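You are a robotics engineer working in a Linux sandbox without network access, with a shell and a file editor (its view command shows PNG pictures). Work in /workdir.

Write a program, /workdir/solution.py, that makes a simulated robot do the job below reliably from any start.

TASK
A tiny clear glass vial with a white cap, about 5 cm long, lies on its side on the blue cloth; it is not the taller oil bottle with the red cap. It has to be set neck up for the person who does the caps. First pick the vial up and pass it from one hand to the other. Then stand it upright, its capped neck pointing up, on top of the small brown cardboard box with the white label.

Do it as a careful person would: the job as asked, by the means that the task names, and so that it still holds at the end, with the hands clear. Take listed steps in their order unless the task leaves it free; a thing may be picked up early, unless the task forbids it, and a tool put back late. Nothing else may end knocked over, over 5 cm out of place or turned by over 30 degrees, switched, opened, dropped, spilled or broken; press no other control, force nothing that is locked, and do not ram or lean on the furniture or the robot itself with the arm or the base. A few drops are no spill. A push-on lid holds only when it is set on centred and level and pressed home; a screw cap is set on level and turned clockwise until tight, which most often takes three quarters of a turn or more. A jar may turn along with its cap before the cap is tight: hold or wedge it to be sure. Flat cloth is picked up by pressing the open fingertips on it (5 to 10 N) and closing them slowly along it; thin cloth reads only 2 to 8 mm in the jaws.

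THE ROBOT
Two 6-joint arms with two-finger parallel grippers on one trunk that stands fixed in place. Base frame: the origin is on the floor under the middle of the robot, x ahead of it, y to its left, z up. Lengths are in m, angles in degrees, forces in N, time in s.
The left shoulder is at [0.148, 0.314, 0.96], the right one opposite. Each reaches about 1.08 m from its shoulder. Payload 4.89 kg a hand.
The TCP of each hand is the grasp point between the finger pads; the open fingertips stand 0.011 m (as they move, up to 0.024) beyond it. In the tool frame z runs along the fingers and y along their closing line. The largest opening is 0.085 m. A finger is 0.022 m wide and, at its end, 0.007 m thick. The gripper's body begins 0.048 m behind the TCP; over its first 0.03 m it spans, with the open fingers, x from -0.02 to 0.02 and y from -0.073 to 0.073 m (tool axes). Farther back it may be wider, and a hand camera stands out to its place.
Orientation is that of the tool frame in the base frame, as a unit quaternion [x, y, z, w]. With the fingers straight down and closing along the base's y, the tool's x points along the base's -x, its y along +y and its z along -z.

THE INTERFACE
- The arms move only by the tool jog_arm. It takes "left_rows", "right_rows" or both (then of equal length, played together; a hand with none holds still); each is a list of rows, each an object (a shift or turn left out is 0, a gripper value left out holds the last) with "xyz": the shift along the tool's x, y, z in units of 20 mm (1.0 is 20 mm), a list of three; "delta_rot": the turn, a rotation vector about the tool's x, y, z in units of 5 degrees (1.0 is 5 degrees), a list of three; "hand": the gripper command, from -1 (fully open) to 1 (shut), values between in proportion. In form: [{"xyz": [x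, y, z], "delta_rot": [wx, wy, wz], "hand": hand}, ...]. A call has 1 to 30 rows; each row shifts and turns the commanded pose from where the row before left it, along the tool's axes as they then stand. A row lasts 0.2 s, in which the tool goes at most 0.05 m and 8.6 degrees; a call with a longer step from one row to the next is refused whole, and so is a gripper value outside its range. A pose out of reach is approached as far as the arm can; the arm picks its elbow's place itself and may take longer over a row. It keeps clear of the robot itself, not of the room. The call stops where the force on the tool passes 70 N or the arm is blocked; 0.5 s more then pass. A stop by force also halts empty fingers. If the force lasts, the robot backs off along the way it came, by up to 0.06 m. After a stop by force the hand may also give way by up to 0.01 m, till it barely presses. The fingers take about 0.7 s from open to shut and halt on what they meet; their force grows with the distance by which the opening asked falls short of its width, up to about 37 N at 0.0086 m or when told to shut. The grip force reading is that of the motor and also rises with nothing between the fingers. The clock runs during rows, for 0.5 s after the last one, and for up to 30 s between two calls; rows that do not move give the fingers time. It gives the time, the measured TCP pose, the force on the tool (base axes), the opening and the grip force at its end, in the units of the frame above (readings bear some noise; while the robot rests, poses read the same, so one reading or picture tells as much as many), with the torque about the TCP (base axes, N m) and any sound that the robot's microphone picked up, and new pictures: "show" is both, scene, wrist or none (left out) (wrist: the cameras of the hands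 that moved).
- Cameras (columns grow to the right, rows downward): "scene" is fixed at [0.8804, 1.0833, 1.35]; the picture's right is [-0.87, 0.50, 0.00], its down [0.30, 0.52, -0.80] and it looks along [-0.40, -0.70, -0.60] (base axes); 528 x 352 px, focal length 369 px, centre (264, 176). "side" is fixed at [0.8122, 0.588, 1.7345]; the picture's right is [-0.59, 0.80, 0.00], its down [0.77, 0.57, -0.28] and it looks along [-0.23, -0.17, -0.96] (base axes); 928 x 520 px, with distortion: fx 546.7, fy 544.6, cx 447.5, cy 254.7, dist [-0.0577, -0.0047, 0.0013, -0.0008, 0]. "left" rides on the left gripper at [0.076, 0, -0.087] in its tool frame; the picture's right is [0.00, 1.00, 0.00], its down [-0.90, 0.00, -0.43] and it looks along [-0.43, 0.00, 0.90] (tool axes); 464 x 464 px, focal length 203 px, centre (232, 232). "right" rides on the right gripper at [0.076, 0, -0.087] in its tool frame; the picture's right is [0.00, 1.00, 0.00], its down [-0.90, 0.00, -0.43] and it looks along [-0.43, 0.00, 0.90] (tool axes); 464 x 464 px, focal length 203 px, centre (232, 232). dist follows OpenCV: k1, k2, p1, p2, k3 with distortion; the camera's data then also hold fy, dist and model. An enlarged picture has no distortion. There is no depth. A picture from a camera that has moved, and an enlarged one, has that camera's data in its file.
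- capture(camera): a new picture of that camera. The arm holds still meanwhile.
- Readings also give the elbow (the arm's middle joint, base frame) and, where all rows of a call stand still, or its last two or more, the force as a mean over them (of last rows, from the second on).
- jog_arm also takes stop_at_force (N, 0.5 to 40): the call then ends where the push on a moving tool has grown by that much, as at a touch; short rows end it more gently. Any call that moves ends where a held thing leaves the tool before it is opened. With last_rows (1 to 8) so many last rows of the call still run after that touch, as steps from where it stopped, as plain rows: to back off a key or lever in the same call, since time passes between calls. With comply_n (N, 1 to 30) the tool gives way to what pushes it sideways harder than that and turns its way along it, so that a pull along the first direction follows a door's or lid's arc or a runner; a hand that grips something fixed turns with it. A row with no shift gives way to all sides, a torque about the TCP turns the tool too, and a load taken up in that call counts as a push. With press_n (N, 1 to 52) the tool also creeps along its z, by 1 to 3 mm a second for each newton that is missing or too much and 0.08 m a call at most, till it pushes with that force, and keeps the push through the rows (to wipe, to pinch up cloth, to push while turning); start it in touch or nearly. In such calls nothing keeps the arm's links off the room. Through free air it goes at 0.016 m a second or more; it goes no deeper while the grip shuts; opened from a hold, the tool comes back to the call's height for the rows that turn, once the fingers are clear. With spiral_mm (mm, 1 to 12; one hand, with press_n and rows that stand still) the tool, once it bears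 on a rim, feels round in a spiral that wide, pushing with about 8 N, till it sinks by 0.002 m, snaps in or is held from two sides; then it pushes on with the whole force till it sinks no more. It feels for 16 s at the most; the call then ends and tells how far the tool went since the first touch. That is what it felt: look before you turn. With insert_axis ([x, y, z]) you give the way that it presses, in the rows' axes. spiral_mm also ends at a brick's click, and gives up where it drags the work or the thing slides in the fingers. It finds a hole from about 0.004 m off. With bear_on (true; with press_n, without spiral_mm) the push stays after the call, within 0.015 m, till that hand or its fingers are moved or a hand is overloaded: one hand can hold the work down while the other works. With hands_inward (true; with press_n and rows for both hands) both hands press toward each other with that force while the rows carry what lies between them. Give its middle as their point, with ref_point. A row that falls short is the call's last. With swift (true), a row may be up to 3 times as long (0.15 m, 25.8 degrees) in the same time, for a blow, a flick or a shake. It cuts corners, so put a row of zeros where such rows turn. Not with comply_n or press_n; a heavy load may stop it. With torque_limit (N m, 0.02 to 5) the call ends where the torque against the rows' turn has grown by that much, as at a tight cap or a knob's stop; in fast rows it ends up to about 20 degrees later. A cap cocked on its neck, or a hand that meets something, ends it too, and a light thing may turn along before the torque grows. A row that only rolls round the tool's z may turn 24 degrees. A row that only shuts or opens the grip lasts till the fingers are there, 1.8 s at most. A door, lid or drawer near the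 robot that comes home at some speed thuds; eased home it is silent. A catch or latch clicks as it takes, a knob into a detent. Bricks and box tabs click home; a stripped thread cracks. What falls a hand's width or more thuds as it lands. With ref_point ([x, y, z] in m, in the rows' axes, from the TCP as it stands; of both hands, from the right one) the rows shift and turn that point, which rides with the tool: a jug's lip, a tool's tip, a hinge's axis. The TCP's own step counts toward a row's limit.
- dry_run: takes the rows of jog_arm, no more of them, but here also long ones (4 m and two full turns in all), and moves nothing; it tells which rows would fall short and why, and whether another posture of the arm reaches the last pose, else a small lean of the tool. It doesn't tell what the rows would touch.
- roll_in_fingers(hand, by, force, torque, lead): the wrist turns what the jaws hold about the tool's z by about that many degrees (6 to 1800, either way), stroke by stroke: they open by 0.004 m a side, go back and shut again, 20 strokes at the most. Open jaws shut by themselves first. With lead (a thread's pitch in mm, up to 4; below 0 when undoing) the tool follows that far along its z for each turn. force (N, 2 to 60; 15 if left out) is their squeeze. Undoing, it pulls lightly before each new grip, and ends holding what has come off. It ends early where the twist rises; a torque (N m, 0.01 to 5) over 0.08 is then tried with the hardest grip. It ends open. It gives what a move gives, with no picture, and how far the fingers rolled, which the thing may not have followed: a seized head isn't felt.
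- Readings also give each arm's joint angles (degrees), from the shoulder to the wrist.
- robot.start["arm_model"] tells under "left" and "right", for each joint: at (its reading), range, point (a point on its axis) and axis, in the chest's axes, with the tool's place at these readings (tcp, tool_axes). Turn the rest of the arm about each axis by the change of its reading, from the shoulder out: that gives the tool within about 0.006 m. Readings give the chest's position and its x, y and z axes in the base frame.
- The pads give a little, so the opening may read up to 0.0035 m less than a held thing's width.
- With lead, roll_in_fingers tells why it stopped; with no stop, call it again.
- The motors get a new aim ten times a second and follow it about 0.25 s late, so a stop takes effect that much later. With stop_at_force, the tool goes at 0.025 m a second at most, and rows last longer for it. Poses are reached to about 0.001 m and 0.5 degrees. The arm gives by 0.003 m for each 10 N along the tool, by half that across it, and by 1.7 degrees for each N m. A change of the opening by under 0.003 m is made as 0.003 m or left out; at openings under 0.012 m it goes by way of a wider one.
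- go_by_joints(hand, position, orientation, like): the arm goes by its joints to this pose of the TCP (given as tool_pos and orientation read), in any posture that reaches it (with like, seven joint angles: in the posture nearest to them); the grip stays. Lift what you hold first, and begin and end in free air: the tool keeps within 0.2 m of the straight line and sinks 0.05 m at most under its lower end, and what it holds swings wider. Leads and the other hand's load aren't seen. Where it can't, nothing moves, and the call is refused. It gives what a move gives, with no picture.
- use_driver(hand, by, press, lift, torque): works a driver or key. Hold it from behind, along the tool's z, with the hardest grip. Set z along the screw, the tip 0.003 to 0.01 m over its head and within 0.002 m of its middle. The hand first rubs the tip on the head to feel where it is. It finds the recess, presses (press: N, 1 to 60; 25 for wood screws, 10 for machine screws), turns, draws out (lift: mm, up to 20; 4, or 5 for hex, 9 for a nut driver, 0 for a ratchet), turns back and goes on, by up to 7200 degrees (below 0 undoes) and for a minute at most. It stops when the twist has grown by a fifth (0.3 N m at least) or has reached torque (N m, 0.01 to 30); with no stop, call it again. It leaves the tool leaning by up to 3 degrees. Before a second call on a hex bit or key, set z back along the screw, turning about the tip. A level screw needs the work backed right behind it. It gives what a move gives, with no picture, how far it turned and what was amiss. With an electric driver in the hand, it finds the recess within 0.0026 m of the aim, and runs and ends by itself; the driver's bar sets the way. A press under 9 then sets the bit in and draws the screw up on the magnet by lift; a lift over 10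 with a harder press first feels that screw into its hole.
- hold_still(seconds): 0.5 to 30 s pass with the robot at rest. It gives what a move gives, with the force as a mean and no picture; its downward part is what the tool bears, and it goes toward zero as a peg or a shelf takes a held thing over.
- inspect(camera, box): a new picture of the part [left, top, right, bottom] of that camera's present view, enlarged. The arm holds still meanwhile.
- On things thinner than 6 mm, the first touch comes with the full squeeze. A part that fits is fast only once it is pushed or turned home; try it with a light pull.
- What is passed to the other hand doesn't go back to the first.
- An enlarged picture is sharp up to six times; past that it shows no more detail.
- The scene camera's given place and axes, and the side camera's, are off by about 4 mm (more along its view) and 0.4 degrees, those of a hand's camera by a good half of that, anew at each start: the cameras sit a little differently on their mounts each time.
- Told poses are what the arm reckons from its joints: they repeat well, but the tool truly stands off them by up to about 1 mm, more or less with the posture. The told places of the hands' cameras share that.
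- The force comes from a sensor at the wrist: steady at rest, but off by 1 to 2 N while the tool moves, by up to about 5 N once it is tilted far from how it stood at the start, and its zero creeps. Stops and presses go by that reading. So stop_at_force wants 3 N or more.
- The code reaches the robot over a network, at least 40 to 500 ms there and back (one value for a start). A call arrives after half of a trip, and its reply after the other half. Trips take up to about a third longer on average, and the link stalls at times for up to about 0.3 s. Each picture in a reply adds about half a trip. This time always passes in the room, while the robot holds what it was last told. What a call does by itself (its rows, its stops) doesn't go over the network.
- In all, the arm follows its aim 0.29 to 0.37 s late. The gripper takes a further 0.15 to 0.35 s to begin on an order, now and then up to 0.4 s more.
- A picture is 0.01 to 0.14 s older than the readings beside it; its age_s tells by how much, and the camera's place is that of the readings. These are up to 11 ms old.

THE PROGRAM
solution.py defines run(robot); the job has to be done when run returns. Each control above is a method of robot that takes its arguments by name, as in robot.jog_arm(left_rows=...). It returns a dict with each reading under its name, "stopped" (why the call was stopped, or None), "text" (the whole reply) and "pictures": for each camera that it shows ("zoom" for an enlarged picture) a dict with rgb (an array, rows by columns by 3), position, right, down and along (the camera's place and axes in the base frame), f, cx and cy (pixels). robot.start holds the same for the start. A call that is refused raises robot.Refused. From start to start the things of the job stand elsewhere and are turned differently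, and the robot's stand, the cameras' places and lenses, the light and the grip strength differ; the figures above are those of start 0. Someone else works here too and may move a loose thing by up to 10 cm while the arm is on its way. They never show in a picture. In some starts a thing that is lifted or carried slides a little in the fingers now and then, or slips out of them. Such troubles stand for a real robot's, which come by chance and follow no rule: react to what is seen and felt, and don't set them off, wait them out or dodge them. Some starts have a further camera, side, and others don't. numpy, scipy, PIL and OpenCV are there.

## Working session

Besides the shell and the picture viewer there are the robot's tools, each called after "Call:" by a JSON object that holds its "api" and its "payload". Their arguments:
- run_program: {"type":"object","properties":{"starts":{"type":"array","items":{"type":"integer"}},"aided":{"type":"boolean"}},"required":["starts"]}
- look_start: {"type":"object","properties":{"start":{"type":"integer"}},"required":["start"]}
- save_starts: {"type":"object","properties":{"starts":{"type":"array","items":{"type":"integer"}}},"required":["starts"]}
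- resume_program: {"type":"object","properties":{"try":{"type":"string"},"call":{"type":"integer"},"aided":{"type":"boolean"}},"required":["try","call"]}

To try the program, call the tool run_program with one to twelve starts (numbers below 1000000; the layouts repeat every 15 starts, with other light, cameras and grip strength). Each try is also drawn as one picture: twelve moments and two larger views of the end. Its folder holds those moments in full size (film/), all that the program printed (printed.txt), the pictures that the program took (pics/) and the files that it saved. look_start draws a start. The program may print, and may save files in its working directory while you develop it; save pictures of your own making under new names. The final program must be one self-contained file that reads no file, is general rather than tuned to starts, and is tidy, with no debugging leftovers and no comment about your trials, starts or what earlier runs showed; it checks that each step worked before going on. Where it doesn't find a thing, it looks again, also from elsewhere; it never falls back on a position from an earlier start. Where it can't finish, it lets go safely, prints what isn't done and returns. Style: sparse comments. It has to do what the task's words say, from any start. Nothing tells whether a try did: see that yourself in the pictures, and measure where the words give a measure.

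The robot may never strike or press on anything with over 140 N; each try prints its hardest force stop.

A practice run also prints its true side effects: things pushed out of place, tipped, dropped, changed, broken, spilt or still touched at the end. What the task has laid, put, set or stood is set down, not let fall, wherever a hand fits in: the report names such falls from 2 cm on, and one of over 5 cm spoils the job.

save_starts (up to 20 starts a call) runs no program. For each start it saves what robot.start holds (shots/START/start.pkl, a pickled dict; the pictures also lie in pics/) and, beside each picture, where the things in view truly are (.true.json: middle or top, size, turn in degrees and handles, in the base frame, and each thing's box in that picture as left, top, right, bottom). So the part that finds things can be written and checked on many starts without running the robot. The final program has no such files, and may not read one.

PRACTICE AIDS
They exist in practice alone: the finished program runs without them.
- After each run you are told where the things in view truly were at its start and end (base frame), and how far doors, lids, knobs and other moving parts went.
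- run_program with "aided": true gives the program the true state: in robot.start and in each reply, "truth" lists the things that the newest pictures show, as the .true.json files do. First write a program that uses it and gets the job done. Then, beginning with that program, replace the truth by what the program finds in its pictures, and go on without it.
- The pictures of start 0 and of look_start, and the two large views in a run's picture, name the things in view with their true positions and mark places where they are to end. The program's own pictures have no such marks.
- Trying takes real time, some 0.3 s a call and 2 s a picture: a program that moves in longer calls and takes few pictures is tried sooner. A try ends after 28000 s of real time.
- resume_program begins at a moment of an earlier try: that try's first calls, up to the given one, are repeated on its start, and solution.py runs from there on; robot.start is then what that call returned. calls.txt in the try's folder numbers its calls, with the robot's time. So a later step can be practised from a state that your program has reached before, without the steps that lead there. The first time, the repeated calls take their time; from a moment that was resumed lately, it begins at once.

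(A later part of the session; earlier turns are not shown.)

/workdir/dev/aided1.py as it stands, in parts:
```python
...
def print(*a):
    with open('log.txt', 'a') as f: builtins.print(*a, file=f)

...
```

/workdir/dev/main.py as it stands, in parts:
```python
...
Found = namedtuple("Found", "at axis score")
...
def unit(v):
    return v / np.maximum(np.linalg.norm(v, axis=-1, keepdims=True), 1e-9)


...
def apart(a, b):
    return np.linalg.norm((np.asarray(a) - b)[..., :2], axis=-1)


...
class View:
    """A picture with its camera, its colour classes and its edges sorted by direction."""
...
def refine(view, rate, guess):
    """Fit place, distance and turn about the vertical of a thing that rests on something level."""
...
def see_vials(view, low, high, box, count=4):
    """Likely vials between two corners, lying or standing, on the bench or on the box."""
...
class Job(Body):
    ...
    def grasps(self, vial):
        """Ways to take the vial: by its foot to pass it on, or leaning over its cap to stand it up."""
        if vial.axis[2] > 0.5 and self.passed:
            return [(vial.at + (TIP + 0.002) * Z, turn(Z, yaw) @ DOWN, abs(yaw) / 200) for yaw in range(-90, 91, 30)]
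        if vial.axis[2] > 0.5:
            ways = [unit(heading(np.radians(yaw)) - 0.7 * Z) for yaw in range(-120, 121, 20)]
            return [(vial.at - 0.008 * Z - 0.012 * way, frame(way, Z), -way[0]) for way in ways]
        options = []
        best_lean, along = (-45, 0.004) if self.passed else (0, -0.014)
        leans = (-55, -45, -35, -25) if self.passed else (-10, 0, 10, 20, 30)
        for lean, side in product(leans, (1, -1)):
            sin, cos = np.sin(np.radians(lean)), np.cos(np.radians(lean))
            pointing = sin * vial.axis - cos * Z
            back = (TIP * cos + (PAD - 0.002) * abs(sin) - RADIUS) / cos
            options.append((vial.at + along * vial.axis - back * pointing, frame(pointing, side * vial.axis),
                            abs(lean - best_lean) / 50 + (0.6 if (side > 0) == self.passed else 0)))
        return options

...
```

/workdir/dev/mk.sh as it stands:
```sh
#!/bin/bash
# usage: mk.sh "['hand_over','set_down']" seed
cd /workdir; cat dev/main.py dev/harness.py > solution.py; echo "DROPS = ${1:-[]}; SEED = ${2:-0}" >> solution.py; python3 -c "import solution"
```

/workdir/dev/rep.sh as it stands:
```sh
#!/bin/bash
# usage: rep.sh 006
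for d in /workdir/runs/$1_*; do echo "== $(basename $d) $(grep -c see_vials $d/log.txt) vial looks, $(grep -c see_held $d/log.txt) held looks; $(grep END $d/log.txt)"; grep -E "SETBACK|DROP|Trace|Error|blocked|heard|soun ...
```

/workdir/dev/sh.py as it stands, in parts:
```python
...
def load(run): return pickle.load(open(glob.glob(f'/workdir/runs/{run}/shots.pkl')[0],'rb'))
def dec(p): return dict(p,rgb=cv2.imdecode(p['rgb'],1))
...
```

Call:
{"api": "run_program", "payload": {"starts": [29,33,1007,30508,4441,512], "aided": true}}

```text
start 29: the program ran to its end; ended at 68 s after 57 calls; force stops 0; side effects: none; picture: runs/009_start29/film.png
truly, at the start (base frame, m): small glass vial middle [0.671, 0.726, 0.768], turned 95.0 degrees; sealed box of earth screws middle [0.594, 0.007, 0.785], turned 59.0 degrees; phone middle [0.549, 0.564, 0.764], turned -90.0 degrees; glasses case lid middle [0.532, 0.65, 0.783], turned to -0.0 degrees (shut 0.0, open 115.0); glasses case middle [0.532, 0.65, 0.767], turned -91.0 degrees; cotton swab middle [0.59, 0.718, 0.762], turned 170.0 degrees; folded tissue middle [0.517, 0.761, 0.766], its own corners [[0.476, 0.789, 0.76], [0.475, 0.787, 0.761], [0.475, 0.785, 0.761], [0.479, 0.79, 0.762]], 27% lying open; padlock key middle [0.576, 0.738, 0.761], turned to 0.0 degrees (shut -35.0, open 35.0); steel bracket middle [0.745, 0.446, 0.816], turned -44.0 degrees; key bunch middle [0.572, 0.762, 0.763], turned -90.0 degrees; door key middle [0.602, 0.752, 0.761], turned to -0.0 degrees (shut -35.0, open 35.0); white vial cap middle [0.649, 0.724, 0.768], turned 95.0 degrees; steel bracket middle [0.763, 0.473, 0.813], turned -31.0 degrees; red key fob middle [0.541, 0.797, 0.764], turned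 to 0.0 degrees (shut -35.0, open 35.0); locker key middle [0.578, 0.789, 0.761], turned to -0.0 degrees (shut -35.0, open 35.0); steel bracket middle [0.8, -0.122, 0.781], turned -157.0 degrees
truly, at the end (base frame, m): small glass vial middle [0.595, 0.007, 0.836], turned 153.0 degrees; sealed box of earth screws middle [0.594, 0.007, 0.785], turned 59.0 degrees; white vial cap middle [0.595, 0.007, 0.858], turned 153.0 degrees; steel bracket middle [0.762, 0.264, 0.77], turned -45.0 degrees; steel bracket middle [0.787, 0.3, 0.77], turned 136.0 degrees; steel bracket middle [0.775, 0.409, 0.808], turned -74.0 degrees; steel bracket middle [0.8, 0.391, 0.795], turned -28.0 degrees; steel bracket middle [0.745, 0.446, 0.816], turned -44.0 degrees; steel bracket middle [0.792, 0.423, 0.794], turned -36.0 degrees; steel bracket middle [0.8, -0.122, 0.781], turned -157.0 degrees; steel bracket middle [0.807, -0.148, 0.802], turned -140.0 degrees; steel bracket middle [0.789, 0.436, 0.819], turned -34.0 degrees; steel bracket middle [0.782, -0.162, 0.774], turned -50.0 degrees; steel bracket middle [0.777, 0.447, 0.787], turned -41.0 degrees; steel bracket middle [0.816, 0.432, 0.806], turned -25.0 degrees; steel bracket middle [0.763, 0.473, 0.813], turned -31.0 degrees
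truly, parts that move: glasses case lid turns from 0 (shut) to 115 (open) degrees: -0 at the start, -0 to -0 on the way, -0 at the end; padlock key turns from -35 (shut) to 35 (open) degrees: 0 at the start, 0 to 0 on the way, 0 at the end; door key turns from -35 (shut) to 35 (open) degrees: -0 at the start, -0 to -0 on the way, -0 at the end; red key fob turns from -35 (shut) to 35 (open) degrees: 0 at the start, 0 to 0 on the way, 0 at the end; locker key turns from -35 (shut) to 35 (open) degrees: -0 at the start, -0 to -0 on the way, -0 at the end
Done: the vial was passed from hand to hand and stands cap up on the box.

start 33: the program ran to its end; ended at 88 s after 64 calls; force stops 0; side effects: none; picture: runs/009_start33/film.png
truly, at the start (base frame, m): small glass vial middle [0.721, 0.726, 0.768], turned 95.0 degrees; sealed box of earth screws middle [0.627, 0.057, 0.785], turned 0.0 degrees; phone middle [0.599, 0.564, 0.764], turned -90.0 degrees; glasses case lid middle [0.582, 0.65, 0.783], turned to -0.0 degrees (shut 0.0, open 115.0); glasses case middle [0.582, 0.65, 0.767], turned -91.0 degrees
truly, at the end (base frame, m): small glass vial middle [0.627, 0.06, 0.836], turned 154.0 degrees; sealed box of earth screws middle [0.627, 0.057, 0.785], turned 0.0 degrees; white vial cap middle [0.627, 0.06, 0.858], turned 154.0 degrees; steel bracket middle [0.812, 0.264, 0.77], turned -45.0 degrees; steel bracket middle [0.837, 0.3, 0.77], turned 136.0 degrees; steel bracket middle [0.825, 0.409, 0.808], turned -74.0 degrees; steel bracket middle [0.795, 0.446, 0.816], turned -44.0 degrees; steel bracket middle [0.85, 0.391, 0.795], turned -28.0 degrees; steel bracket middle [0.842, 0.423, 0.794], turned -36.0 degrees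; steel bracket middle [0.839, 0.436, 0.819], turned -34.0 degrees; steel bracket middle [0.827, 0.447, 0.787], turned -41.0 degrees; steel bracket middle [0.813, 0.473, 0.813], turned -31.0 degrees; steel bracket middle [0.866, 0.432, 0.806], turned -25.0 degrees; steel bracket middle [0.853, 0.466, 0.788], turned -50.0 degrees; steel bracket middle [0.85, -0.122, 0.781], turned -157.0 degrees; steel bracket middle [0.857, -0.148, 0.802], turned -140.0 degrees
truly, parts that move: glasses case lid turns from 0 (shut) to 115 (open) degrees: -0 at the start, -0 to -0 on the way, -0 at the end; door key turns from -35 (shut) to 35 (open) degrees: -0 at the start, -0 to -0 on the way, -0 at the end; padlock key turns from -35 (shut) to 35 (open) degrees: 0 at the start, 0 to 0 on the way, 0 at the end; locker key turns from -35 (shut) to 35 (open) degrees: -0 at the start, -0 to -0 on the way, -0 at the end; red key fob turns from -35 (shut) to 35 (open) degrees: 0 at the start, 0 to 0 on the way, 0 at the end
Done: the vial was passed from hand to hand and stands cap up on the box.

start 1007: the program ran to its end; ended at 89 s after 55 calls; force stops 0; side effects: none; picture: runs/009_start1007/film.png
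truly, at the start (base frame, m): small glass vial middle [0.771, 0.726, 0.768], turned 95.0 degrees; sealed box of earth screws middle [0.55, 0.181, 0.785], turned -70.0 degrees; phone middle [0.649, 0.564, 0.764], turned -90.0 degrees; glasses case lid middle [0.632, 0.65, 0.783], turned to -0.0 degrees (shut 0.0, open 115.0); glasses case middle [0.632, 0.65, 0.767], turned -91.0 degrees
truly, at the end (base frame, m): small glass vial middle [0.551, 0.182, 0.836], turned 150.0 degrees; sealed box of earth screws middle [0.55, 0.181, 0.785], turned -70.0 degrees; white vial cap middle [0.551, 0.182, 0.858], turned 150.0 degrees; phone middle [0.649, 0.564, 0.764], turned -90.0 degrees; steel bracket middle [0.845, 0.446, 0.816], turned -44.0 degrees; steel bracket middle [0.862, 0.264, 0.77], turned -45.0 degrees; steel bracket middle [0.875, 0.409, 0.808], turned -74.0 degrees; glasses case lid middle [0.632, 0.65, 0.783], turned to -0.0 degrees (shut 0.0, open 115.0); glasses case middle [0.632, 0.65, 0.767], turned -91.0 degrees; steel bracket middle [0.887, 0.3, 0.77], turned 136.0 degrees; steel bracket middle [0.863, 0.473, 0.813], turned -31.0 degrees; steel bracket middle [0.877, 0.447, 0.787], turned -41.0 degrees; steel bracket middle [0.889, 0.436, 0.819], turned -34.0 degrees; steel bracket middle [0.892, 0.423, 0.794], turned -36.0 degrees; steel bracket middle [0.9, 0.391, 0.795], turned -28.0 degrees; steel bracket middle [0.916, 0.432, 0.806], turned -25.0 degrees
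truly, parts that move: glasses case lid turns from 0 (shut) to 115 (open) degrees: -0 at the start, -0 to -0 on the way, -0 at the end; door key turns from -35 (shut) to 35 (open) degrees: -0 at the start, -0 to -0 on the way, -0 at the end; padlock key turns from -35 (shut) to 35 (open) degrees: 0 at the start, 0 to 0 on the way, 0 at the end; locker key turns from -35 (shut) to 35 (open) degrees: -0 at the start, -0 to -0 on the way, -0 at the end; red key fob turns from -35 (shut) to 35 (open) degrees: 0 at the start, 0 to 0 on the way, 0 at the end
Done: the vial was passed from hand to hand and stands cap up on the box.

start 30508: the program ran to its end; ended at 74 s after 57 calls; force stops 0; side effects: none; picture: runs/009_start30508/film.png
truly, at the start (base frame, m): small glass vial middle [0.721, 0.726, 0.768], turned 95.0 degrees; sealed box of earth screws middle [0.506, 0.182, 0.785], turned 38.0 degrees; phone middle [0.599, 0.564, 0.764], turned -90.0 degrees; glasses case lid middle [0.582, 0.65, 0.783], turned to -0.0 degrees (shut 0.0, open 115.0); glasses case middle [0.582, 0.65, 0.767], turned -91.0 degrees; steel bracket middle [0.85, -0.122, 0.781], turned -157.0 degrees; steel bracket middle [0.857, -0.148, 0.802], turned -140.0 degrees; steel bracket middle [0.812, 0.264, 0.77], turned -45.0 degrees
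truly, at the end (base frame, m): small glass vial middle [0.507, 0.183, 0.836], turned 153.0 degrees; sealed box of earth screws middle [0.506, 0.182, 0.785], turned 38.0 degrees; white vial cap middle [0.507, 0.183, 0.858], turned 153.0 degrees; phone middle [0.599, 0.564, 0.764], turned -90.0 degrees; steel bracket middle [0.795, 0.446, 0.816], turned -44.0 degrees; steel bracket middle [0.812, 0.264, 0.77], turned -45.0 degrees; steel bracket middle [0.825, 0.409, 0.808], turned -74.0 degrees; glasses case lid middle [0.582, 0.65, 0.783], turned to -0.0 degrees (shut 0.0, open 115.0); steel bracket middle [0.837, 0.3, 0.77], turned 136.0 degrees; steel bracket middle [0.813, 0.473, 0.813], turned -31.0 degrees; glasses case middle [0.582, 0.65, 0.767], turned -91.0 degrees; steel bracket middle [0.827, 0.447, 0.787], turned -41.0 degrees; steel bracket middle [0.839, 0.436, 0.819], turned -34.0 degrees; steel bracket middle [0.842, 0.423, 0.794], turned -36.0 degrees; steel bracket middle [0.85, 0.391, 0.795], turned -28.0 degrees; steel bracket middle [0.866, 0.432, 0.806], turned -25.0 degrees
truly, parts that move: glasses case lid turns from 0 (shut) to 115 (open) degrees: -0 at the start, -0 to -0 on the way, -0 at the end; door key turns from -35 (shut) to 35 (open) degrees: -0 at the start, -0 to -0 on the way, -0 at the end; padlock key turns from -35 (shut) to 35 (open) degrees: 0 at the start, 0 to 0 on the way, 0 at the end; locker key turns from -35 (shut) to 35 (open) degrees: -0 at the start, -0 to -0 on the way, -0 at the end; red key fob turns from -35 (shut) to 35 (open) degrees: 0 at the start, 0 to 0 on the way, 0 at the end; phone volume key slides from 0 (shut) to 1 (open) mm: -0 at the start, -0 to -0 on the way, -0 at the end
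Done: the vial was passed from hand to hand and stands cap up on the box.

start 4441: the program ran to its end; ended at 89 s after 56 calls; force stops 0; side effects: none; picture: runs/009_start4441/film.png
truly, at the start (base frame, m): small glass vial middle [0.671, 0.726, 0.768], turned 95.0 degrees; sealed box of earth screws middle [0.506, 0.208, 0.785], turned -53.0 degrees; phone middle [0.549, 0.564, 0.764], turned -90.0 degrees; glasses case lid middle [0.532, 0.65, 0.783], turned to -0.0 degrees (shut 0.0, open 115.0); glasses case middle [0.532, 0.65, 0.767], turned -91.0 degrees; steel bracket middle [0.762, 0.264, 0.77], turned -45.0 degrees; steel bracket middle [0.8, -0.122, 0.781], turned -157.0 degrees; steel bracket middle [0.807, -0.148, 0.802], turned -140.0 degrees; folded tissue middle [0.517, 0.761, 0.766], its own corners [[0.476, 0.789, 0.76], [0.475, 0.787, 0.761], [0.475, 0.785, 0.761], [0.479, 0.79, 0.762]], 27% lying open; steel bracket middle [0.782, -0.162, 0.774], turned -50.0 degrees; steel bracket middle [0.787, 0.3, 0.77], turned 136.0 degrees; cotton swab middle [0.59, 0.718, 0.762], turned 170.0 degrees; padlock key middle [0.576, 0.738, 0.761], turned to 0.0 degrees (shut -35.0, open 35.0); steel bracket middle [0.843, -0.137, 0.77], turned -107.0 degrees; key bunch middle [0.572, 0.762, 0.763], turned -90.0 degrees; steel bracket middle [0.745, 0.446, 0.816], turned -44.0 degrees
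truly, at the end (base frame, m): small glass vial middle [0.507, 0.21, 0.836], turned 154.0 degrees; sealed box of earth screws middle [0.506, 0.208, 0.785], turned -53.0 degrees; white vial cap middle [0.507, 0.21, 0.858], turned 154.0 degrees; phone middle [0.549, 0.564, 0.764], turned -90.0 degrees; steel bracket middle [0.745, 0.446, 0.816], turned -44.0 degrees; steel bracket middle [0.775, 0.409, 0.808], turned -74.0 degrees; steel bracket middle [0.763, 0.473, 0.813], turned -31.0 degrees; steel bracket middle [0.762, 0.264, 0.77], turned -45.0 degrees; steel bracket middle [0.777, 0.447, 0.787], turned -41.0 degrees; steel bracket middle [0.789, 0.436, 0.819], turned -34.0 degrees; steel bracket middle [0.787, 0.3, 0.77], turned 136.0 degrees; steel bracket middle [0.792, 0.423, 0.794], turned -36.0 degrees; glasses case lid middle [0.532, 0.65, 0.783], turned to -0.0 degrees (shut 0.0, open 115.0); steel bracket middle [0.8, 0.391, 0.795], turned -28.0 degrees; glasses case middle [0.532, 0.65, 0.767], turned -91.0 degrees; steel bracket middle [0.816, 0.432, 0.806], turned -25.0 degrees
truly, parts that move: glasses case lid turns from 0 (shut) to 115 (open) degrees: -0 at the start, -0 to -0 on the way, -0 at the end; padlock key turns from -35 (shut) to 35 (open) degrees: 0 at the start, 0 to 0 on the way, 0 at the end; door key turns from -35 (shut) to 35 (open) degrees: -0 at the start, -0 to -0 on the way, -0 at the end; locker key turns from -35 (shut) to 35 (open) degrees: -0 at the start, -0 to -0 on the way, -0 at the end; red key fob turns from -35 (shut) to 35 (open) degrees: 0 at the start, 0 to 0 on the way, 0 at the end; phone volume key slides from 0 (shut) to 1 (open) mm: -0 at the start, -0 to -0 on the way, -0 at the end
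Done: the vial was passed from hand to hand and stands cap up on the box.

start 512: the program ran to its end; ended at 86 s after 55 calls; force stops 0; side effects: none; picture: runs/009_start512/film.png
truly, at the start (base frame, m): small glass vial middle [0.771, 0.726, 0.768], turned 95.0 degrees; sealed box of earth screws middle [0.55, 0.181, 0.785], turned -70.0 degrees; phone middle [0.649, 0.564, 0.764], turned -89.0 degrees; steel bracket middle [0.9, -0.121, 0.781], turned -157.0 degrees; steel bracket middle [0.907, -0.147, 0.802], turned -140.0 degrees; steel bracket middle [0.882, -0.162, 0.774], turned -50.0 degrees; glasses case lid middle [0.631, 0.65, 0.783], turned to -0.0 degrees (shut 0.0, open 115.0)
truly, at the end (base frame, m): small glass vial middle [0.551, 0.181, 0.836], turned 153.0 degrees; sealed box of earth screws middle [0.55, 0.181, 0.785], turned -70.0 degrees; white vial cap middle [0.551, 0.181, 0.858], turned 153.0 degrees; phone middle [0.649, 0.564, 0.764], turned -89.0 degrees; steel bracket middle [0.845, 0.446, 0.816], turned -44.0 degrees; steel bracket middle [0.862, 0.264, 0.77], turned -45.0 degrees; steel bracket middle [0.875, 0.409, 0.808], turned -74.0 degrees; glasses case lid middle [0.631, 0.65, 0.783], turned to -0.0 degrees (shut 0.0, open 115.0); glasses case middle [0.631, 0.65, 0.767], turned -90.0 degrees; steel bracket middle [0.863, 0.473, 0.813], turned -31.0 degrees; steel bracket middle [0.886, 0.3, 0.77], turned 136.0 degrees; steel bracket middle [0.877, 0.447, 0.787], turned -41.0 degrees; steel bracket middle [0.889, 0.436, 0.819], turned -34.0 degrees; steel bracket middle [0.892, 0.423, 0.794], turned -36.0 degrees; steel bracket middle [0.9, 0.391, 0.795], turned -28.0 degrees;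 steel bracket middle [0.916, 0.432, 0.806], turned -25.0 degrees
truly, parts that move: glasses case lid turns from 0 (shut) to 115 (open) degrees: -0 at the start, -0 to -0 on the way, -0 at the end; door key turns from -35 (shut) to 35 (open) degrees: -0 at the start, -0 to -0 on the way, -0 at the end; padlock key turns from -35 (shut) to 35 (open) degrees: 0 at the start, 0 to 0 on the way, 0 at the end; locker key turns from -35 (shut) to 35 (open) degrees: -0 at the start, -0 to -0 on the way, -0 at the end; red key fob turns from -35 (shut) to 35 (open) degrees: 0 at the start, 0 to 0 on the way, 0 at the end
Done: the vial was passed from hand to hand and stands cap up on the box.
```

```bash
cd /workdir; dev/rep.sh 009; sed -i 's/(0.6 if (side > 0) == self.passed else 0)/(2 if (side > 0) == self.passed else 0)/' dev/main.py; bash dev/mk.sh "['hand_over','set_down']" 1
```

```text
== 009_start1007 4 vial looks, 2 held looks; END ([1.0, 1.0, 51.0], 0)
== 009_start29 4 vial looks, 2 held looks; END ([1.0, 0.0, 51.0], 0)
== 009_start30508 4 vial looks, 2 held looks; END ([1.0, 1.0, 51.0], 0)
== 009_start33 4 vial looks, 3 held looks; END ([0.0, 3.0, 51.0], 0)
== 009_start4441 4 vial looks, 2 held looks; END ([1.0, 2.0, 51.0], 0)
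== 009_start512 4 vial looks, 2 held looks; END ([1.0, 0.0, 51.0], 0)
```

Call:
{"api": "run_program", "payload": {"starts": [40,41,42,43], "aided": true}}

```text
start 40: the program ran to its end; ended at 114 s after 82 calls; force stops 0; side effects: none; picture: runs/010_start40/film.png
truly, at the start (base frame, m): small glass vial middle [0.721, 0.776, 0.768], turned 95.0 degrees; sealed box of earth screws middle [0.483, 0.251, 0.785], turned -104.0 degrees; phone middle [0.599, 0.614, 0.764], turned -90.0 degrees; glasses case lid middle [0.582, 0.7, 0.783], turned to -0.0 degrees (shut 0.0, open 115.0); glasses case middle [0.582, 0.7, 0.767], turned -91.0 degrees; steel bracket middle [0.85, -0.072, 0.781], turned -157.0 degrees; steel bracket middle [0.832, -0.112, 0.774], turned -50.0 degrees; steel bracket middle [0.857, -0.098, 0.802], turned -140.0 degrees
truly, at the end (base frame, m): small glass vial middle [0.484, 0.252, 0.836], turned 155.0 degrees; sealed box of earth screws middle [0.483, 0.251, 0.785], turned -104.0 degrees; white vial cap middle [0.484, 0.252, 0.858], turned 155.0 degrees; phone middle [0.599, 0.614, 0.764], turned -90.0 degrees; steel bracket middle [0.795, 0.496, 0.816], turned -44.0 degrees; steel bracket middle [0.825, 0.459, 0.808], turned -74.0 degrees; steel bracket middle [0.812, 0.314, 0.77], turned -45.0 degrees; glasses case lid middle [0.582, 0.7, 0.783], turned to -0.0 degrees (shut 0.0, open 115.0); steel bracket middle [0.813, 0.523, 0.813], turned -31.0 degrees; glasses case middle [0.582, 0.7, 0.767], turned -91.0 degrees; steel bracket middle [0.837, 0.35, 0.77], turned 136.0 degrees; steel bracket middle [0.827, 0.497, 0.787], turned -41.0 degrees; steel bracket middle [0.839, 0.486, 0.819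], turned -34.0 degrees; steel bracket middle [0.842, 0.473, 0.794], turned -36.0 degrees; steel bracket middle [0.85, 0.441, 0.795], turned -28.0 degrees; steel bracket middle [0.866, 0.482, 0.806], turned -25.0 degrees
truly, parts that move: glasses case lid turns from 0 (shut) to 115 (open) degrees: -0 at the start, -0 to -0 on the way, -0 at the end; bent bracket ear turns from 0 (shut) to 45 (open) degrees: 24 at the start, 24 to 24 on the way, 24 at the end; door key turns from -35 (shut) to 35 (open) degrees: -0 at the start, -0 to -0 on the way, -0 at the end; padlock key turns from -35 (shut) to 35 (open) degrees: 0 at the start, 0 to 0 on the way, 0 at the end; locker key turns from -35 (shut) to 35 (open) degrees: -0 at the start, -0 to -0 on the way, -0 at the end; red key fob turns from -35 (shut) to 35 (open) degrees: 0 at the start, 0 to 0 on the way, 0 at the end; phone volume key slides from 0 (shut) to 1 (open) mm: -0 at the start, -0 to -0 on the way, -0 at the end
Setback: the vial slipped out of the fingers.
Done: the vial was passed from hand to hand and stands cap up on the box.

start 41: the program ran to its end; ended at 112 s after 77 calls; force stops 0; side effects: none; picture: runs/010_start41/film.png
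truly, at the start (base frame, m): small glass vial middle [0.721, 0.776, 0.768], turned 95.0 degrees; sealed box of earth screws middle [0.528, 0.207, 0.785], turned 136.0 degrees; phone middle [0.599, 0.614, 0.764], turned -90.0 degrees; glasses case lid middle [0.582, 0.7, 0.783], turned to -0.0 degrees (shut 0.0, open 115.0); glasses case middle [0.582, 0.7, 0.767], turned -91.0 degrees; folded tissue middle [0.567, 0.811, 0.766], its own corners [[0.526, 0.839, 0.76], [0.525, 0.837, 0.761], [0.525, 0.835, 0.761], [0.529, 0.84, 0.762]], 27% lying open; cotton swab middle [0.64, 0.768, 0.762], turned 170.0 degrees; padlock key middle [0.626, 0.788, 0.761], turned to 0.0 degrees (shut -35.0, open 35.0); key bunch middle [0.622, 0.812, 0.763], turned -90.0 degrees; red key fob middle [0.591, 0.847, 0.764], turned to 0.0 degrees (shut -35.0, open 35.0)
truly, at the end (base frame, m): small glass vial middle [0.528, 0.205, 0.836], turned -56.0 degrees; sealed box of earth screws middle [0.528, 0.207, 0.785], turned 136.0 degrees; white vial cap middle [0.528, 0.205, 0.858], turned -56.0 degrees; phone middle [0.599, 0.614, 0.764], turned -90.0 degrees; steel bracket middle [0.795, 0.496, 0.816], turned -44.0 degrees; steel bracket middle [0.812, 0.314, 0.77], turned -45.0 degrees; steel bracket middle [0.825, 0.459, 0.808], turned -74.0 degrees; steel bracket middle [0.837, 0.35, 0.77], turned 136.0 degrees; steel bracket middle [0.813, 0.523, 0.813], turned -31.0 degrees; steel bracket middle [0.827, 0.497, 0.787], turned -41.0 degrees; steel bracket middle [0.839, 0.486, 0.819], turned -34.0 degrees; steel bracket middle [0.85, 0.441, 0.795], turned -28.0 degrees; steel bracket middle [0.842, 0.473, 0.794], turned -36.0 degrees; glasses case lid middle [0.582, 0.7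, 0.783], turned to -0.0 degrees (shut 0.0, open 115.0); glasses case middle [0.582, 0.7, 0.767], turned -91.0 degrees; steel bracket middle [0.866, 0.482, 0.806], turned -25.0 degrees
truly, parts that move: glasses case lid turns from 0 (shut) to 115 (open) degrees: -0 at the start, -0 to -0 on the way, -0 at the end; padlock key turns from -35 (shut) to 35 (open) degrees: 0 at the start, 0 to 0 on the way, 0 at the end; red key fob turns from -35 (shut) to 35 (open) degrees: 0 at the start, 0 to 0 on the way, 0 at the end; door key turns from -35 (shut) to 35 (open) degrees: -0 at the start, -0 to -0 on the way, -0 at the end; locker key turns from -35 (shut) to 35 (open) degrees: -0 at the start, -0 to -0 on the way, -0 at the end; phone volume key slides from 0 (shut) to 1 (open) mm: -0 at the start, -0 to -0 on the way, -0 at the end
Setback: the vial slipped out of the fingers.
Done: the vial was passed from hand to hand and stands cap up on the box.

start 42: the program ran to its end; ended at 129 s after 78 calls; force stops 0; side effects: none; picture: runs/010_start42/film.png
truly, at the start (base frame, m): small glass vial middle [0.721, 0.776, 0.768], turned 95.0 degrees; sealed box of earth screws middle [0.549, 0.222, 0.785], turned 39.0 degrees; phone middle [0.599, 0.614, 0.764], turned -90.0 degrees; glasses case lid middle [0.582, 0.7, 0.783], turned to -0.0 degrees (shut 0.0, open 115.0); glasses case middle [0.582, 0.7, 0.767], turned -91.0 degrees; folded tissue middle [0.567, 0.811, 0.766], its own corners [[0.526, 0.839, 0.76], [0.525, 0.837, 0.761], [0.525, 0.835, 0.761], [0.529, 0.84, 0.762]], 27% lying open; cotton swab middle [0.64, 0.768, 0.762], turned 170.0 degrees; padlock key middle [0.626, 0.788, 0.761], turned to 0.0 degrees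 (shut -35.0, open 35.0); steel bracket middle [0.795, 0.496, 0.816], turned -44.0 degrees
truly, at the end (base frame, m): small glass vial middle [0.549, 0.221, 0.836], turned -53.0 degrees; sealed box of earth screws middle [0.549, 0.222, 0.785], turned 39.0 degrees; white vial cap middle [0.549, 0.221, 0.858], turned -53.0 degrees; phone middle [0.599, 0.614, 0.764], turned -90.0 degrees; steel bracket middle [0.795, 0.496, 0.816], turned -44.0 degrees; steel bracket middle [0.812, 0.314, 0.77], turned -45.0 degrees; steel bracket middle [0.825, 0.459, 0.808], turned -74.0 degrees; steel bracket middle [0.837, 0.35, 0.77], turned 136.0 degrees; steel bracket middle [0.813, 0.523, 0.813], turned -31.0 degrees; steel bracket middle [0.827, 0.497, 0.787], turned -41.0 degrees; steel bracket middle [0.839, 0.486, 0.819], turned -34.0 degrees; steel bracket middle [0.85, 0.441, 0.795], turned -28.0 degrees; steel bracket middle [0.842, 0.473, 0.794], turned -36.0 degrees; steel bracket middle [0.866, 0.482, 0.806], turned -25.0 degrees; glasses case lid middle [0.582, 0.7, 0.783], turned to -0.0 degrees (shut 0.0, open 115.0); steel bracket middle [0.853, 0.516, 0.788], turned -50.0 degrees
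truly, parts that move: glasses case lid turns from 0 (shut) to 115 (open) degrees: -0 at the start, -0 to -0 on the way, -0 at the end; padlock key turns from -35 (shut) to 35 (open) degrees: 0 at the start, 0 to 0 on the way, 0 at the end; door key turns from -35 (shut) to 35 (open) degrees: -0 at the start, -0 to -0 on the way, -0 at the end; locker key turns from -35 (shut) to 35 (open) degrees: -0 at the start, -0 to -0 on the way, -0 at the end; red key fob turns from -35 (shut) to 35 (open) degrees: 0 at the start, 0 to 0 on the way, 0 at the end; phone volume key slides from 0 (shut) to 1 (open) mm: -0 at the start, -0 to -0 on the way, -0 at the end
Setback: the vial slipped out of the fingers.
Setback: there is no clear way for the right arm.
Done: the vial was passed from hand to hand and stands cap up on the box.

start 43: the program ran to its end; ended at 111 s after 77 calls; force stops 0; side effects: none; picture: runs/010_start43/film.png
truly, at the start (base frame, m): small glass vial middle [0.721, 0.726, 0.768], turned 95.0 degrees; sealed box of earth screws middle [0.506, 0.182, 0.785], turned 38.0 degrees; steel bracket middle [0.812, 0.264, 0.77], turned -45.0 degrees; phone middle [0.599, 0.564, 0.764], turned -90.0 degrees; steel bracket middle [0.837, 0.3, 0.77], turned 136.0 degrees; glasses case lid middle [0.582, 0.65, 0.783], turned to -0.0 degrees (shut 0.0, open 115.0); glasses case middle [0.582, 0.65, 0.767], turned -91.0 degrees; steel bracket middle [0.85, -0.122, 0.781], turned -157.0 degrees; steel bracket middle [0.857, -0.148, 0.802], turned -140.0 degrees; steel bracket middle [0.832, -0.162, 0.774], turned -50.0 degrees; steel bracket middle [0.825, 0.409, 0.808], turned -74.0 degrees; steel bracket middle [0.795, 0.446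, 0.816], turned -44.0 degrees; steel bracket middle [0.85, 0.391, 0.795], turned -28.0 degrees
truly, at the end (base frame, m): small glass vial middle [0.506, 0.183, 0.836], turned 147.0 degrees; sealed box of earth screws middle [0.506, 0.182, 0.785], turned 38.0 degrees; white vial cap middle [0.506, 0.183, 0.858], turned 147.0 degrees; phone middle [0.599, 0.564, 0.764], turned -90.0 degrees; steel bracket middle [0.795, 0.446, 0.816], turned -44.0 degrees; steel bracket middle [0.812, 0.264, 0.77], turned -45.0 degrees; glasses case lid middle [0.582, 0.65, 0.783], turned to -0.0 degrees (shut 0.0, open 115.0); steel bracket middle [0.825, 0.409, 0.808], turned -74.0 degrees; glasses case middle [0.582, 0.65, 0.767], turned -91.0 degrees; steel bracket middle [0.813, 0.473, 0.813], turned -31.0 degrees; steel bracket middle [0.837, 0.3, 0.77], turned 136.0 degrees; steel bracket middle [0.827, 0.447, 0.787], turned -41.0 degrees; steel bracket middle [0.839, 0.436, 0.819], turned -34.0 degrees; steel bracket middle [0.842, 0.423, 0.794], turned -36.0 degrees; steel bracket middle [0.85, 0.391, 0.795], turned -28.0 degrees; steel bracket middle [0.866, 0.432, 0.806], turned -25.0 degrees
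truly, parts that move: glasses case lid turns from 0 (shut) to 115 (open) degrees: -0 at the start, -0 to -0 on the way, -0 at the end; door key turns from -35 (shut) to 35 (open) degrees: -0 at the start, -0 to -0 on the way, -0 at the end; padlock key turns from -35 (shut) to 35 (open) degrees: 0 at the start, 0 to 0 on the way, 0 at the end; locker key turns from -35 (shut) to 35 (open) degrees: -0 at the start, -0 to -0 on the way, -0 at the end; red key fob turns from -35 (shut) to 35 (open) degrees: 0 at the start, 0 to 0 on the way, 0 at the end; phone volume key slides from 0 (shut) to 1 (open) mm: -0 at the start, -0 to -0 on the way, -0 at the end
Setback: the vial slipped out of the fingers.
Done: the vial was passed from hand to hand and stands cap up on the box.
```

```bash
cd /workdir; for s in 40 41 42 43; do echo == $s; sed -n '/DROP/,$p' runs/010_start$s/log.txt | grep -v "jog\|see_box\|^attempt\|^regroup" | cut -c1-150; done
```

```text
== 40
### DROP left [0.7175, 0.7299, 0.8405] (array([0.715, 0.73 , 0.768]), array([-0.97513286, -0.2216211 ,  0.        ]), 90)
SETBACK the vial slipped out of the fingers
find_vial left edge 0.452 vial ([0.715, 0.73, 0.768], [-0.98, -0.22, 0.0])
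  see_vials #5 0.6s wide [0.7133, 0.7287, 0.7608] [-0.98, -0.19, 0.0] 0.76 [0.71, 0.51, 0.51, 0.43, 0.41, 0.38, 0.34] ERR [-1.7, -1.3, -7.2]
  see_vials #6 0.2s zoom [0.7128, 0.729, 0.7696] [-0.98, -0.21, 0.0] 0.97 [0.84, 0.39] ERR [-2.2, -1.0, 1.6]
pick_up left edge 0.452 vial ([0.715, 0.73, 0.768], [-0.98, -0.22, 0.0])
  see_vials #7 0.1s zoom [0.7128, 0.7285, 0.7685] [-0.98, -0.21, 0.0] 0.95 [0.75, 0.36] ERR [-2.2, -1.5, 0.5]
hand_over  edge 0.452 vial ([0.714, 0.729, 0.808], [-0.98, -0.19, 0.0])
  see_held #8 0.8s [0.0136, -0.0002, 0.0174] [1.0, 0.0, 0.07] 0.79 ERR ([-0.7, -1.3, 1.1], 'tilt 49.0 true 49')
  see_held #9 0.8s [0.0135, -0.0001, 0.0178] [1.0, -0.0, 0.07] 0.83 ERR ([-0.7, -1.6, 0.8], 'tilt 49.1 true 49')
set_down  edge 0.452 vial ([0.614, 0.361, 0.813], [0.0, -0.75, 0.66])
  see_held #13 0.8s [0.0006, 0.0001, 0.0262] [0.02, 0.0, -1.0] 0.76 ERR ([-1.5, 0.1, 1.3], 'tilt 1.1 true 0')
  see_vials #15 0.3s zoom [0.484, 0.2515, 0.8375] [0.0, 0.0, 1.0] 0.79 [0.5, 0.5] ERR [-0.0, -0.5, 1.5]
END ([1.0, 1.0, 51.0], 0)
== 41
### DROP left [0.6131, 0.3975, 0.812] (array([0.644, 0.369, 0.768]), array([-0.09044313, -0.99487439,  0.04522156]), 90)
SETBACK the vial slipped out of the fingers
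find_vial left edge 0.454 vial ([0.644, 0.369, 0.768], [-0.09, -0.99, 0.05])
  see_vials #4 0.7s wide [0.6421, 0.369, 0.7689] [-0.01, -1.0, 0.0] 0.81 [0.64, 0.57, 0.52, 0.45, 0.41, 0.41, 0.41] ERR [-1.9, -0.0, 0.9]
  see_vials #5 0.1s zoom [0.6425, 0.3697, 0.7695] [-0.07, -1.0, 0.0] 0.95 [0.54, 0.41] ERR [-1.5, 0.7, 1.5]
pick_up left edge 0.454 vial ([0.644, 0.369, 0.768], [-0.09, -0.99, 0.05])
  see_vials #6 0.1s zoom [0.6437, 0.3682, 0.7676] [-0.08, -1.0, 0.0] 0.97 [0.67, 0.44] ERR [-0.3, -0.8, -0.4]
hand_over  edge 0.454 vial ([0.644, 0.369, 0.808], [-0.14, -0.99, 0.0])
  see_held #7 0.8s [0.0142, 0.0004, 0.018] [1.0, 0.02, -0.01] 0.85 ERR ([0.3, -1.7, -0.8], 'tilt 45.0 true 45')
set_down  edge 0.454 vial ([0.613, 0.321, 0.815], [0.0, -0.71, 0.71])
  see_held #11 0.8s [0.0003, 0.0002, 0.0267] [0.02, 0.01, -1.0] 0.79 ERR ([-1.2, -0.5, 0.3], 'tilt 0.8 true 1')
  see_vials #13 0.2s zoom [0.5281, 0.204, 0.8356] [0.0, 0.0, 1.0] 0.88 [0.58, 0.5] ERR [0.1, -1.0, -0.4]
END ([0.0, -2.0, 51.0], 0)
== 42
### DROP left [0.5914, 0.4462, 0.8225] (array([0.559, 0.432, 0.769]), array([-0.4472136 , -0.89442719,  0.        ]), 90)
SETBACK the vial slipped out of the fingers
find_vial left edge 0.45 vial ([0.559, 0.432, 0.769], [-0.45, -0.89, 0.0])
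  see_vials #4 0.6s wide [0.5572, 0.43, 0.7671] [-0.42, -0.91, 0.0] 0.74 [0.56, 0.43, 0.41, 0.37, 0.34, 0.28, 0.27] ERR [-1.8, -2.0, -1.9]
  see_vials #5 0.1s zoom [0.5583, 0.4308, 0.7696] [-0.45, -0.89, 0.0] 0.97 [0.49, 0.27] ERR [-0.7, -1.2, 0.6]
pick_up left edge 0.45 vial ([0.559, 0.432, 0.769], [-0.45, -0.89, 0.0])
  see_vials #6 0.1s zoom [0.559, 0.4301, 0.7679] [-0.45, -0.89, 0.0] 0.95 [0.37, 0.31] ERR [-0.0, -1.9, -1.1]
hand_over  edge 0.45 vial ([0.559, 0.431, 0.808], [-0.41, -0.91, 0.0])
SETBACK there is no clear way for the right arm
hand_over  edge 0.45 vial ([0.56, 0.432, 0.868], [-0.45, -0.89, 0.0])
  see_held #7 0.8s [0.0135, -0.0001, 0.0177] [1.0, 0.0, -0.0] 0.82 ERR ([0.0, -2.2, -0.3], 'tilt 44.9 true 45')
set_down  edge 0.45 vial ([0.57, 0.401, 0.814], [-0.26, -0.66, 0.7])
  see_held #11 0.8s [0.0022, 0.0001, 0.0256] [0.04, -0.01, -1.0] 0.76 ERR ([-1.5, -0.4, 0.7], 'tilt 2.4 true 1')
  see_vials #13 0.2s zoom [0.5495, 0.2191, 0.8368] [0.0, 0.0, 1.0] 0.83 [0.55, 0.51] ERR [0.5, -1.9, 0.8]
END ([0.0, -1.0, 51.0], 0)
== 43
### DROP left [0.7061, 0.6431, 0.858] (array([0.708, 0.642, 0.768]), array([-0.91826589, -0.39354252,  0.04372695]), 90)
SETBACK the vial slipped out of the fingers
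find_vial left edge 0.45 vial ([0.708, 0.642, 0.768], [-0.92, -0.39, 0.04])
  see_vials #4 0.5s wide [0.7079, 0.6413, 0.7628] [-0.92, -0.39, 0.0] 0.80 [0.76, 0.61, 0.49, 0.43, 0.39, 0.37, 0.36] ERR [-0.1, -0.7, -5.2]
  see_vials #5 0.1s zoom [0.707, 0.6418, 0.77] [-0.91, -0.41, 0.0] 0.98 [0.78, 0.23] ERR [-1.0, -0.2, 2.0]
pick_up left edge 0.45 vial ([0.708, 0.642, 0.768], [-0.92, -0.39, 0.04])
  see_vials #6 0.1s zoom [0.7074, 0.6411, 0.7693] [-0.91, -0.41, 0.0] 0.95 [0.69, 0.28] ERR [-0.6, -0.9, 1.3]
hand_over  edge 0.45 vial ([0.708, 0.642, 0.808], [-0.91, -0.41, 0.05])
  see_held #7 0.8s [0.0139, 0.0002, 0.0182] [1.0, -0.0, -0.01] 0.80 ERR ([0.1, -1.4, 0.2], 'tilt 44.4 true 45')
set_down  edge 0.45 vial ([0.608, 0.361, 0.812], [0.0, -0.71, 0.71])
  see_held #12 0.9s [0.0012, 0.0001, 0.0267] [0.07, 0.01, -1.0] 0.74 ERR ([-0.3, -0.0, 0.7], 'tilt 3.5 true 1')
  see_vials #14 0.2s zoom [0.5071, 0.1821, 0.8378] [0.0, 0.0, 1.0] 0.89 [0.56, 0.47] ERR [1.1, -0.9, 1.8]
END ([0.0, 1.0, 51.0], 0)
```

View /workdir/runs/010_start42/film.png

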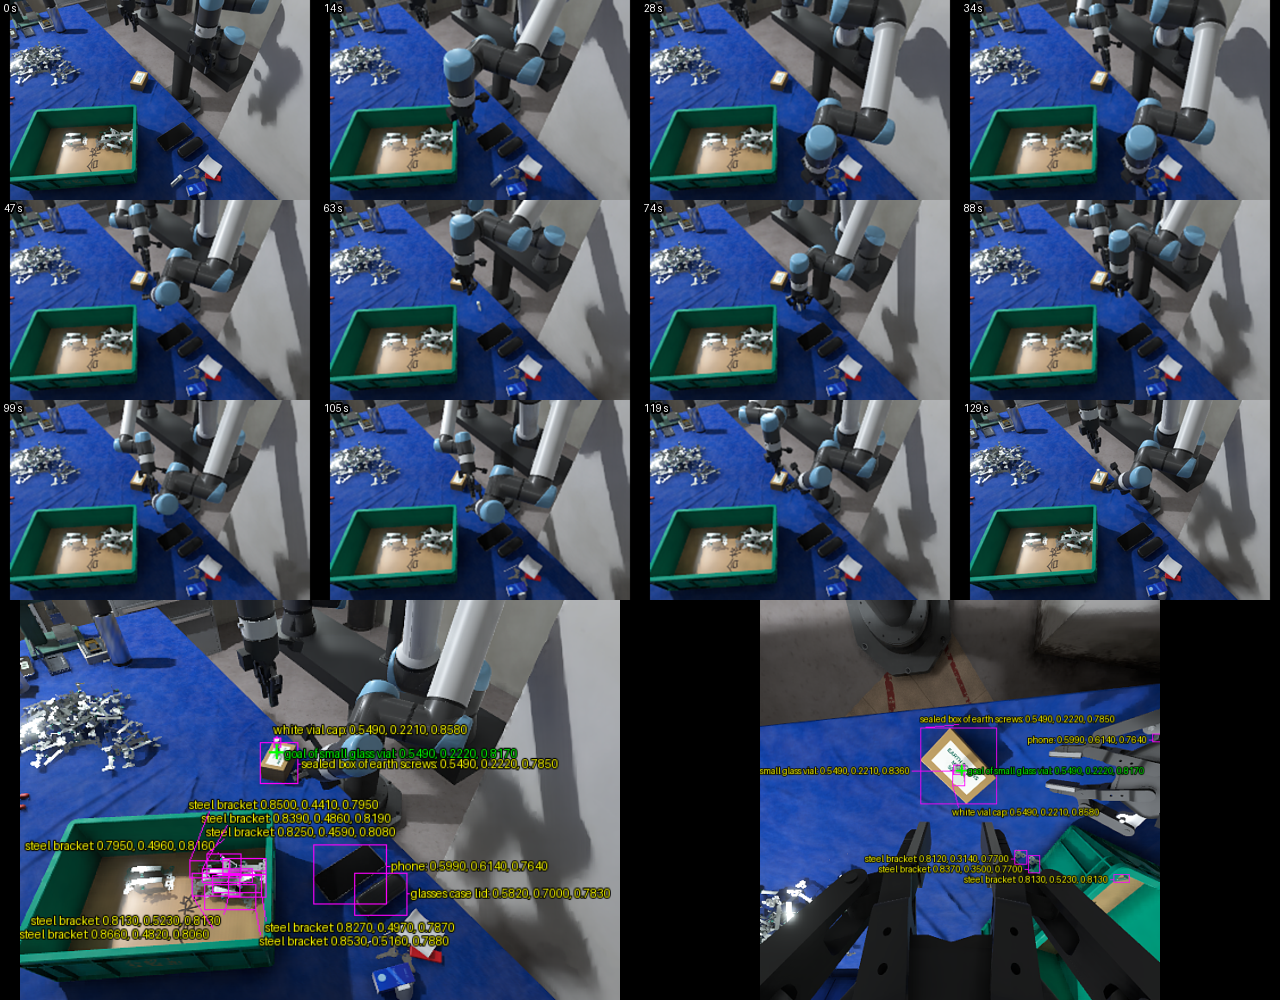

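```bash
cd /workdir/dev; cat > t7.py <<'E'
from sh import *
R=[];FP=[]
for f in sorted(glob.glob('../runs/0*/shots.pkl')):
    D=pickle.load(open(f,'rb'))
    if not isinstance(D,dict): continue
    for i,s in enumerate(D['shots']):
        if s['kind']!='vial' or s['high'][1]-s['low'][1]>0.2 or not s['truth']: continue
        v=View(dec(s['pics'][0])); c,a,t=s['truth']
        F=see_vials(v,s['low']-0.02,s['high']+0.02,s['box'] and Found(*s['box']),8)
        FP.append((round(float(max([x.score for x in F if np.linalg.norm(np.cross(unit(x.at-v.eye),c-v.eye))>0.04],default=0)),2),f[8:-10],i))
        if t>80 and F and apart(F[0].at,c)<0.02 and a@a>.5:
            good=max([x.score for x in F if x.axis@a>0.9],default=0); bad=max([x.score for x in F if x.axis@a<0.5]+[refine(v,rate_vial,Found(F[0].at+0.004*a,-a,0)).score])
            R.append((round(float(good-bad),2),round(float(good),2),f[8:-10],i,[np.round(x.axis,1).tolist() for x in F[1:2]]))
print(len(R),*sorted(R)[:10],sep='\n');print(sorted(FP)[-8:])
E
python3 t7.py
```

```text
59
(0.1, 0.94, '005_start0', 12, [[1.0, 0.1, 0.0]])
(0.11, 0.91, '007_start2024', 3, [[1.0, 0.1, 0.0]])
(0.11, 0.93, '007_start33', 3, [[1.0, 0.1, 0.0]])
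(0.11, 0.94, '006_start29', 3, [[1.0, 0.1, 0.0]])
(0.11, 0.96, '010_start43', 2, [[1.0, 0.1, 0.0]])
(0.13, 0.93, '007_start33', 2, [[1.0, 0.1, 0.0]])
(0.13, 0.93, '009_start33', 3, [[1.0, 0.1, 0.0]])
(0.13, 0.95, '006_start17', 2, [[1.0, 0.1, 0.0]])
(0.13, 0.95, '009_start4441', 2, [[1.0, 0.1, 0.0]])
(0.13, 0.96, '007_start2024', 2, [[1.0, 0.1, 0.0]])
[(0.5, '005_start0', 8), (0.5, '005_start1', 2), (0.5, '007_start29', 2), (0.51, '005_start0', 7), (0.52, '005_start0', 5), (0.54, '005_start0', 3), (0.55, '005_start0', 2), (0.58, '005_start0', 4)]
```

```bash
cd /workdir/dev; python3 sh.py /tmp/a.png 4 330 005_start0:12 007_start2024:3 007_start33:3 010_start43:2,6 010_start42:6 010_start40:15 010_start41:6
```

```text
(no output)
```

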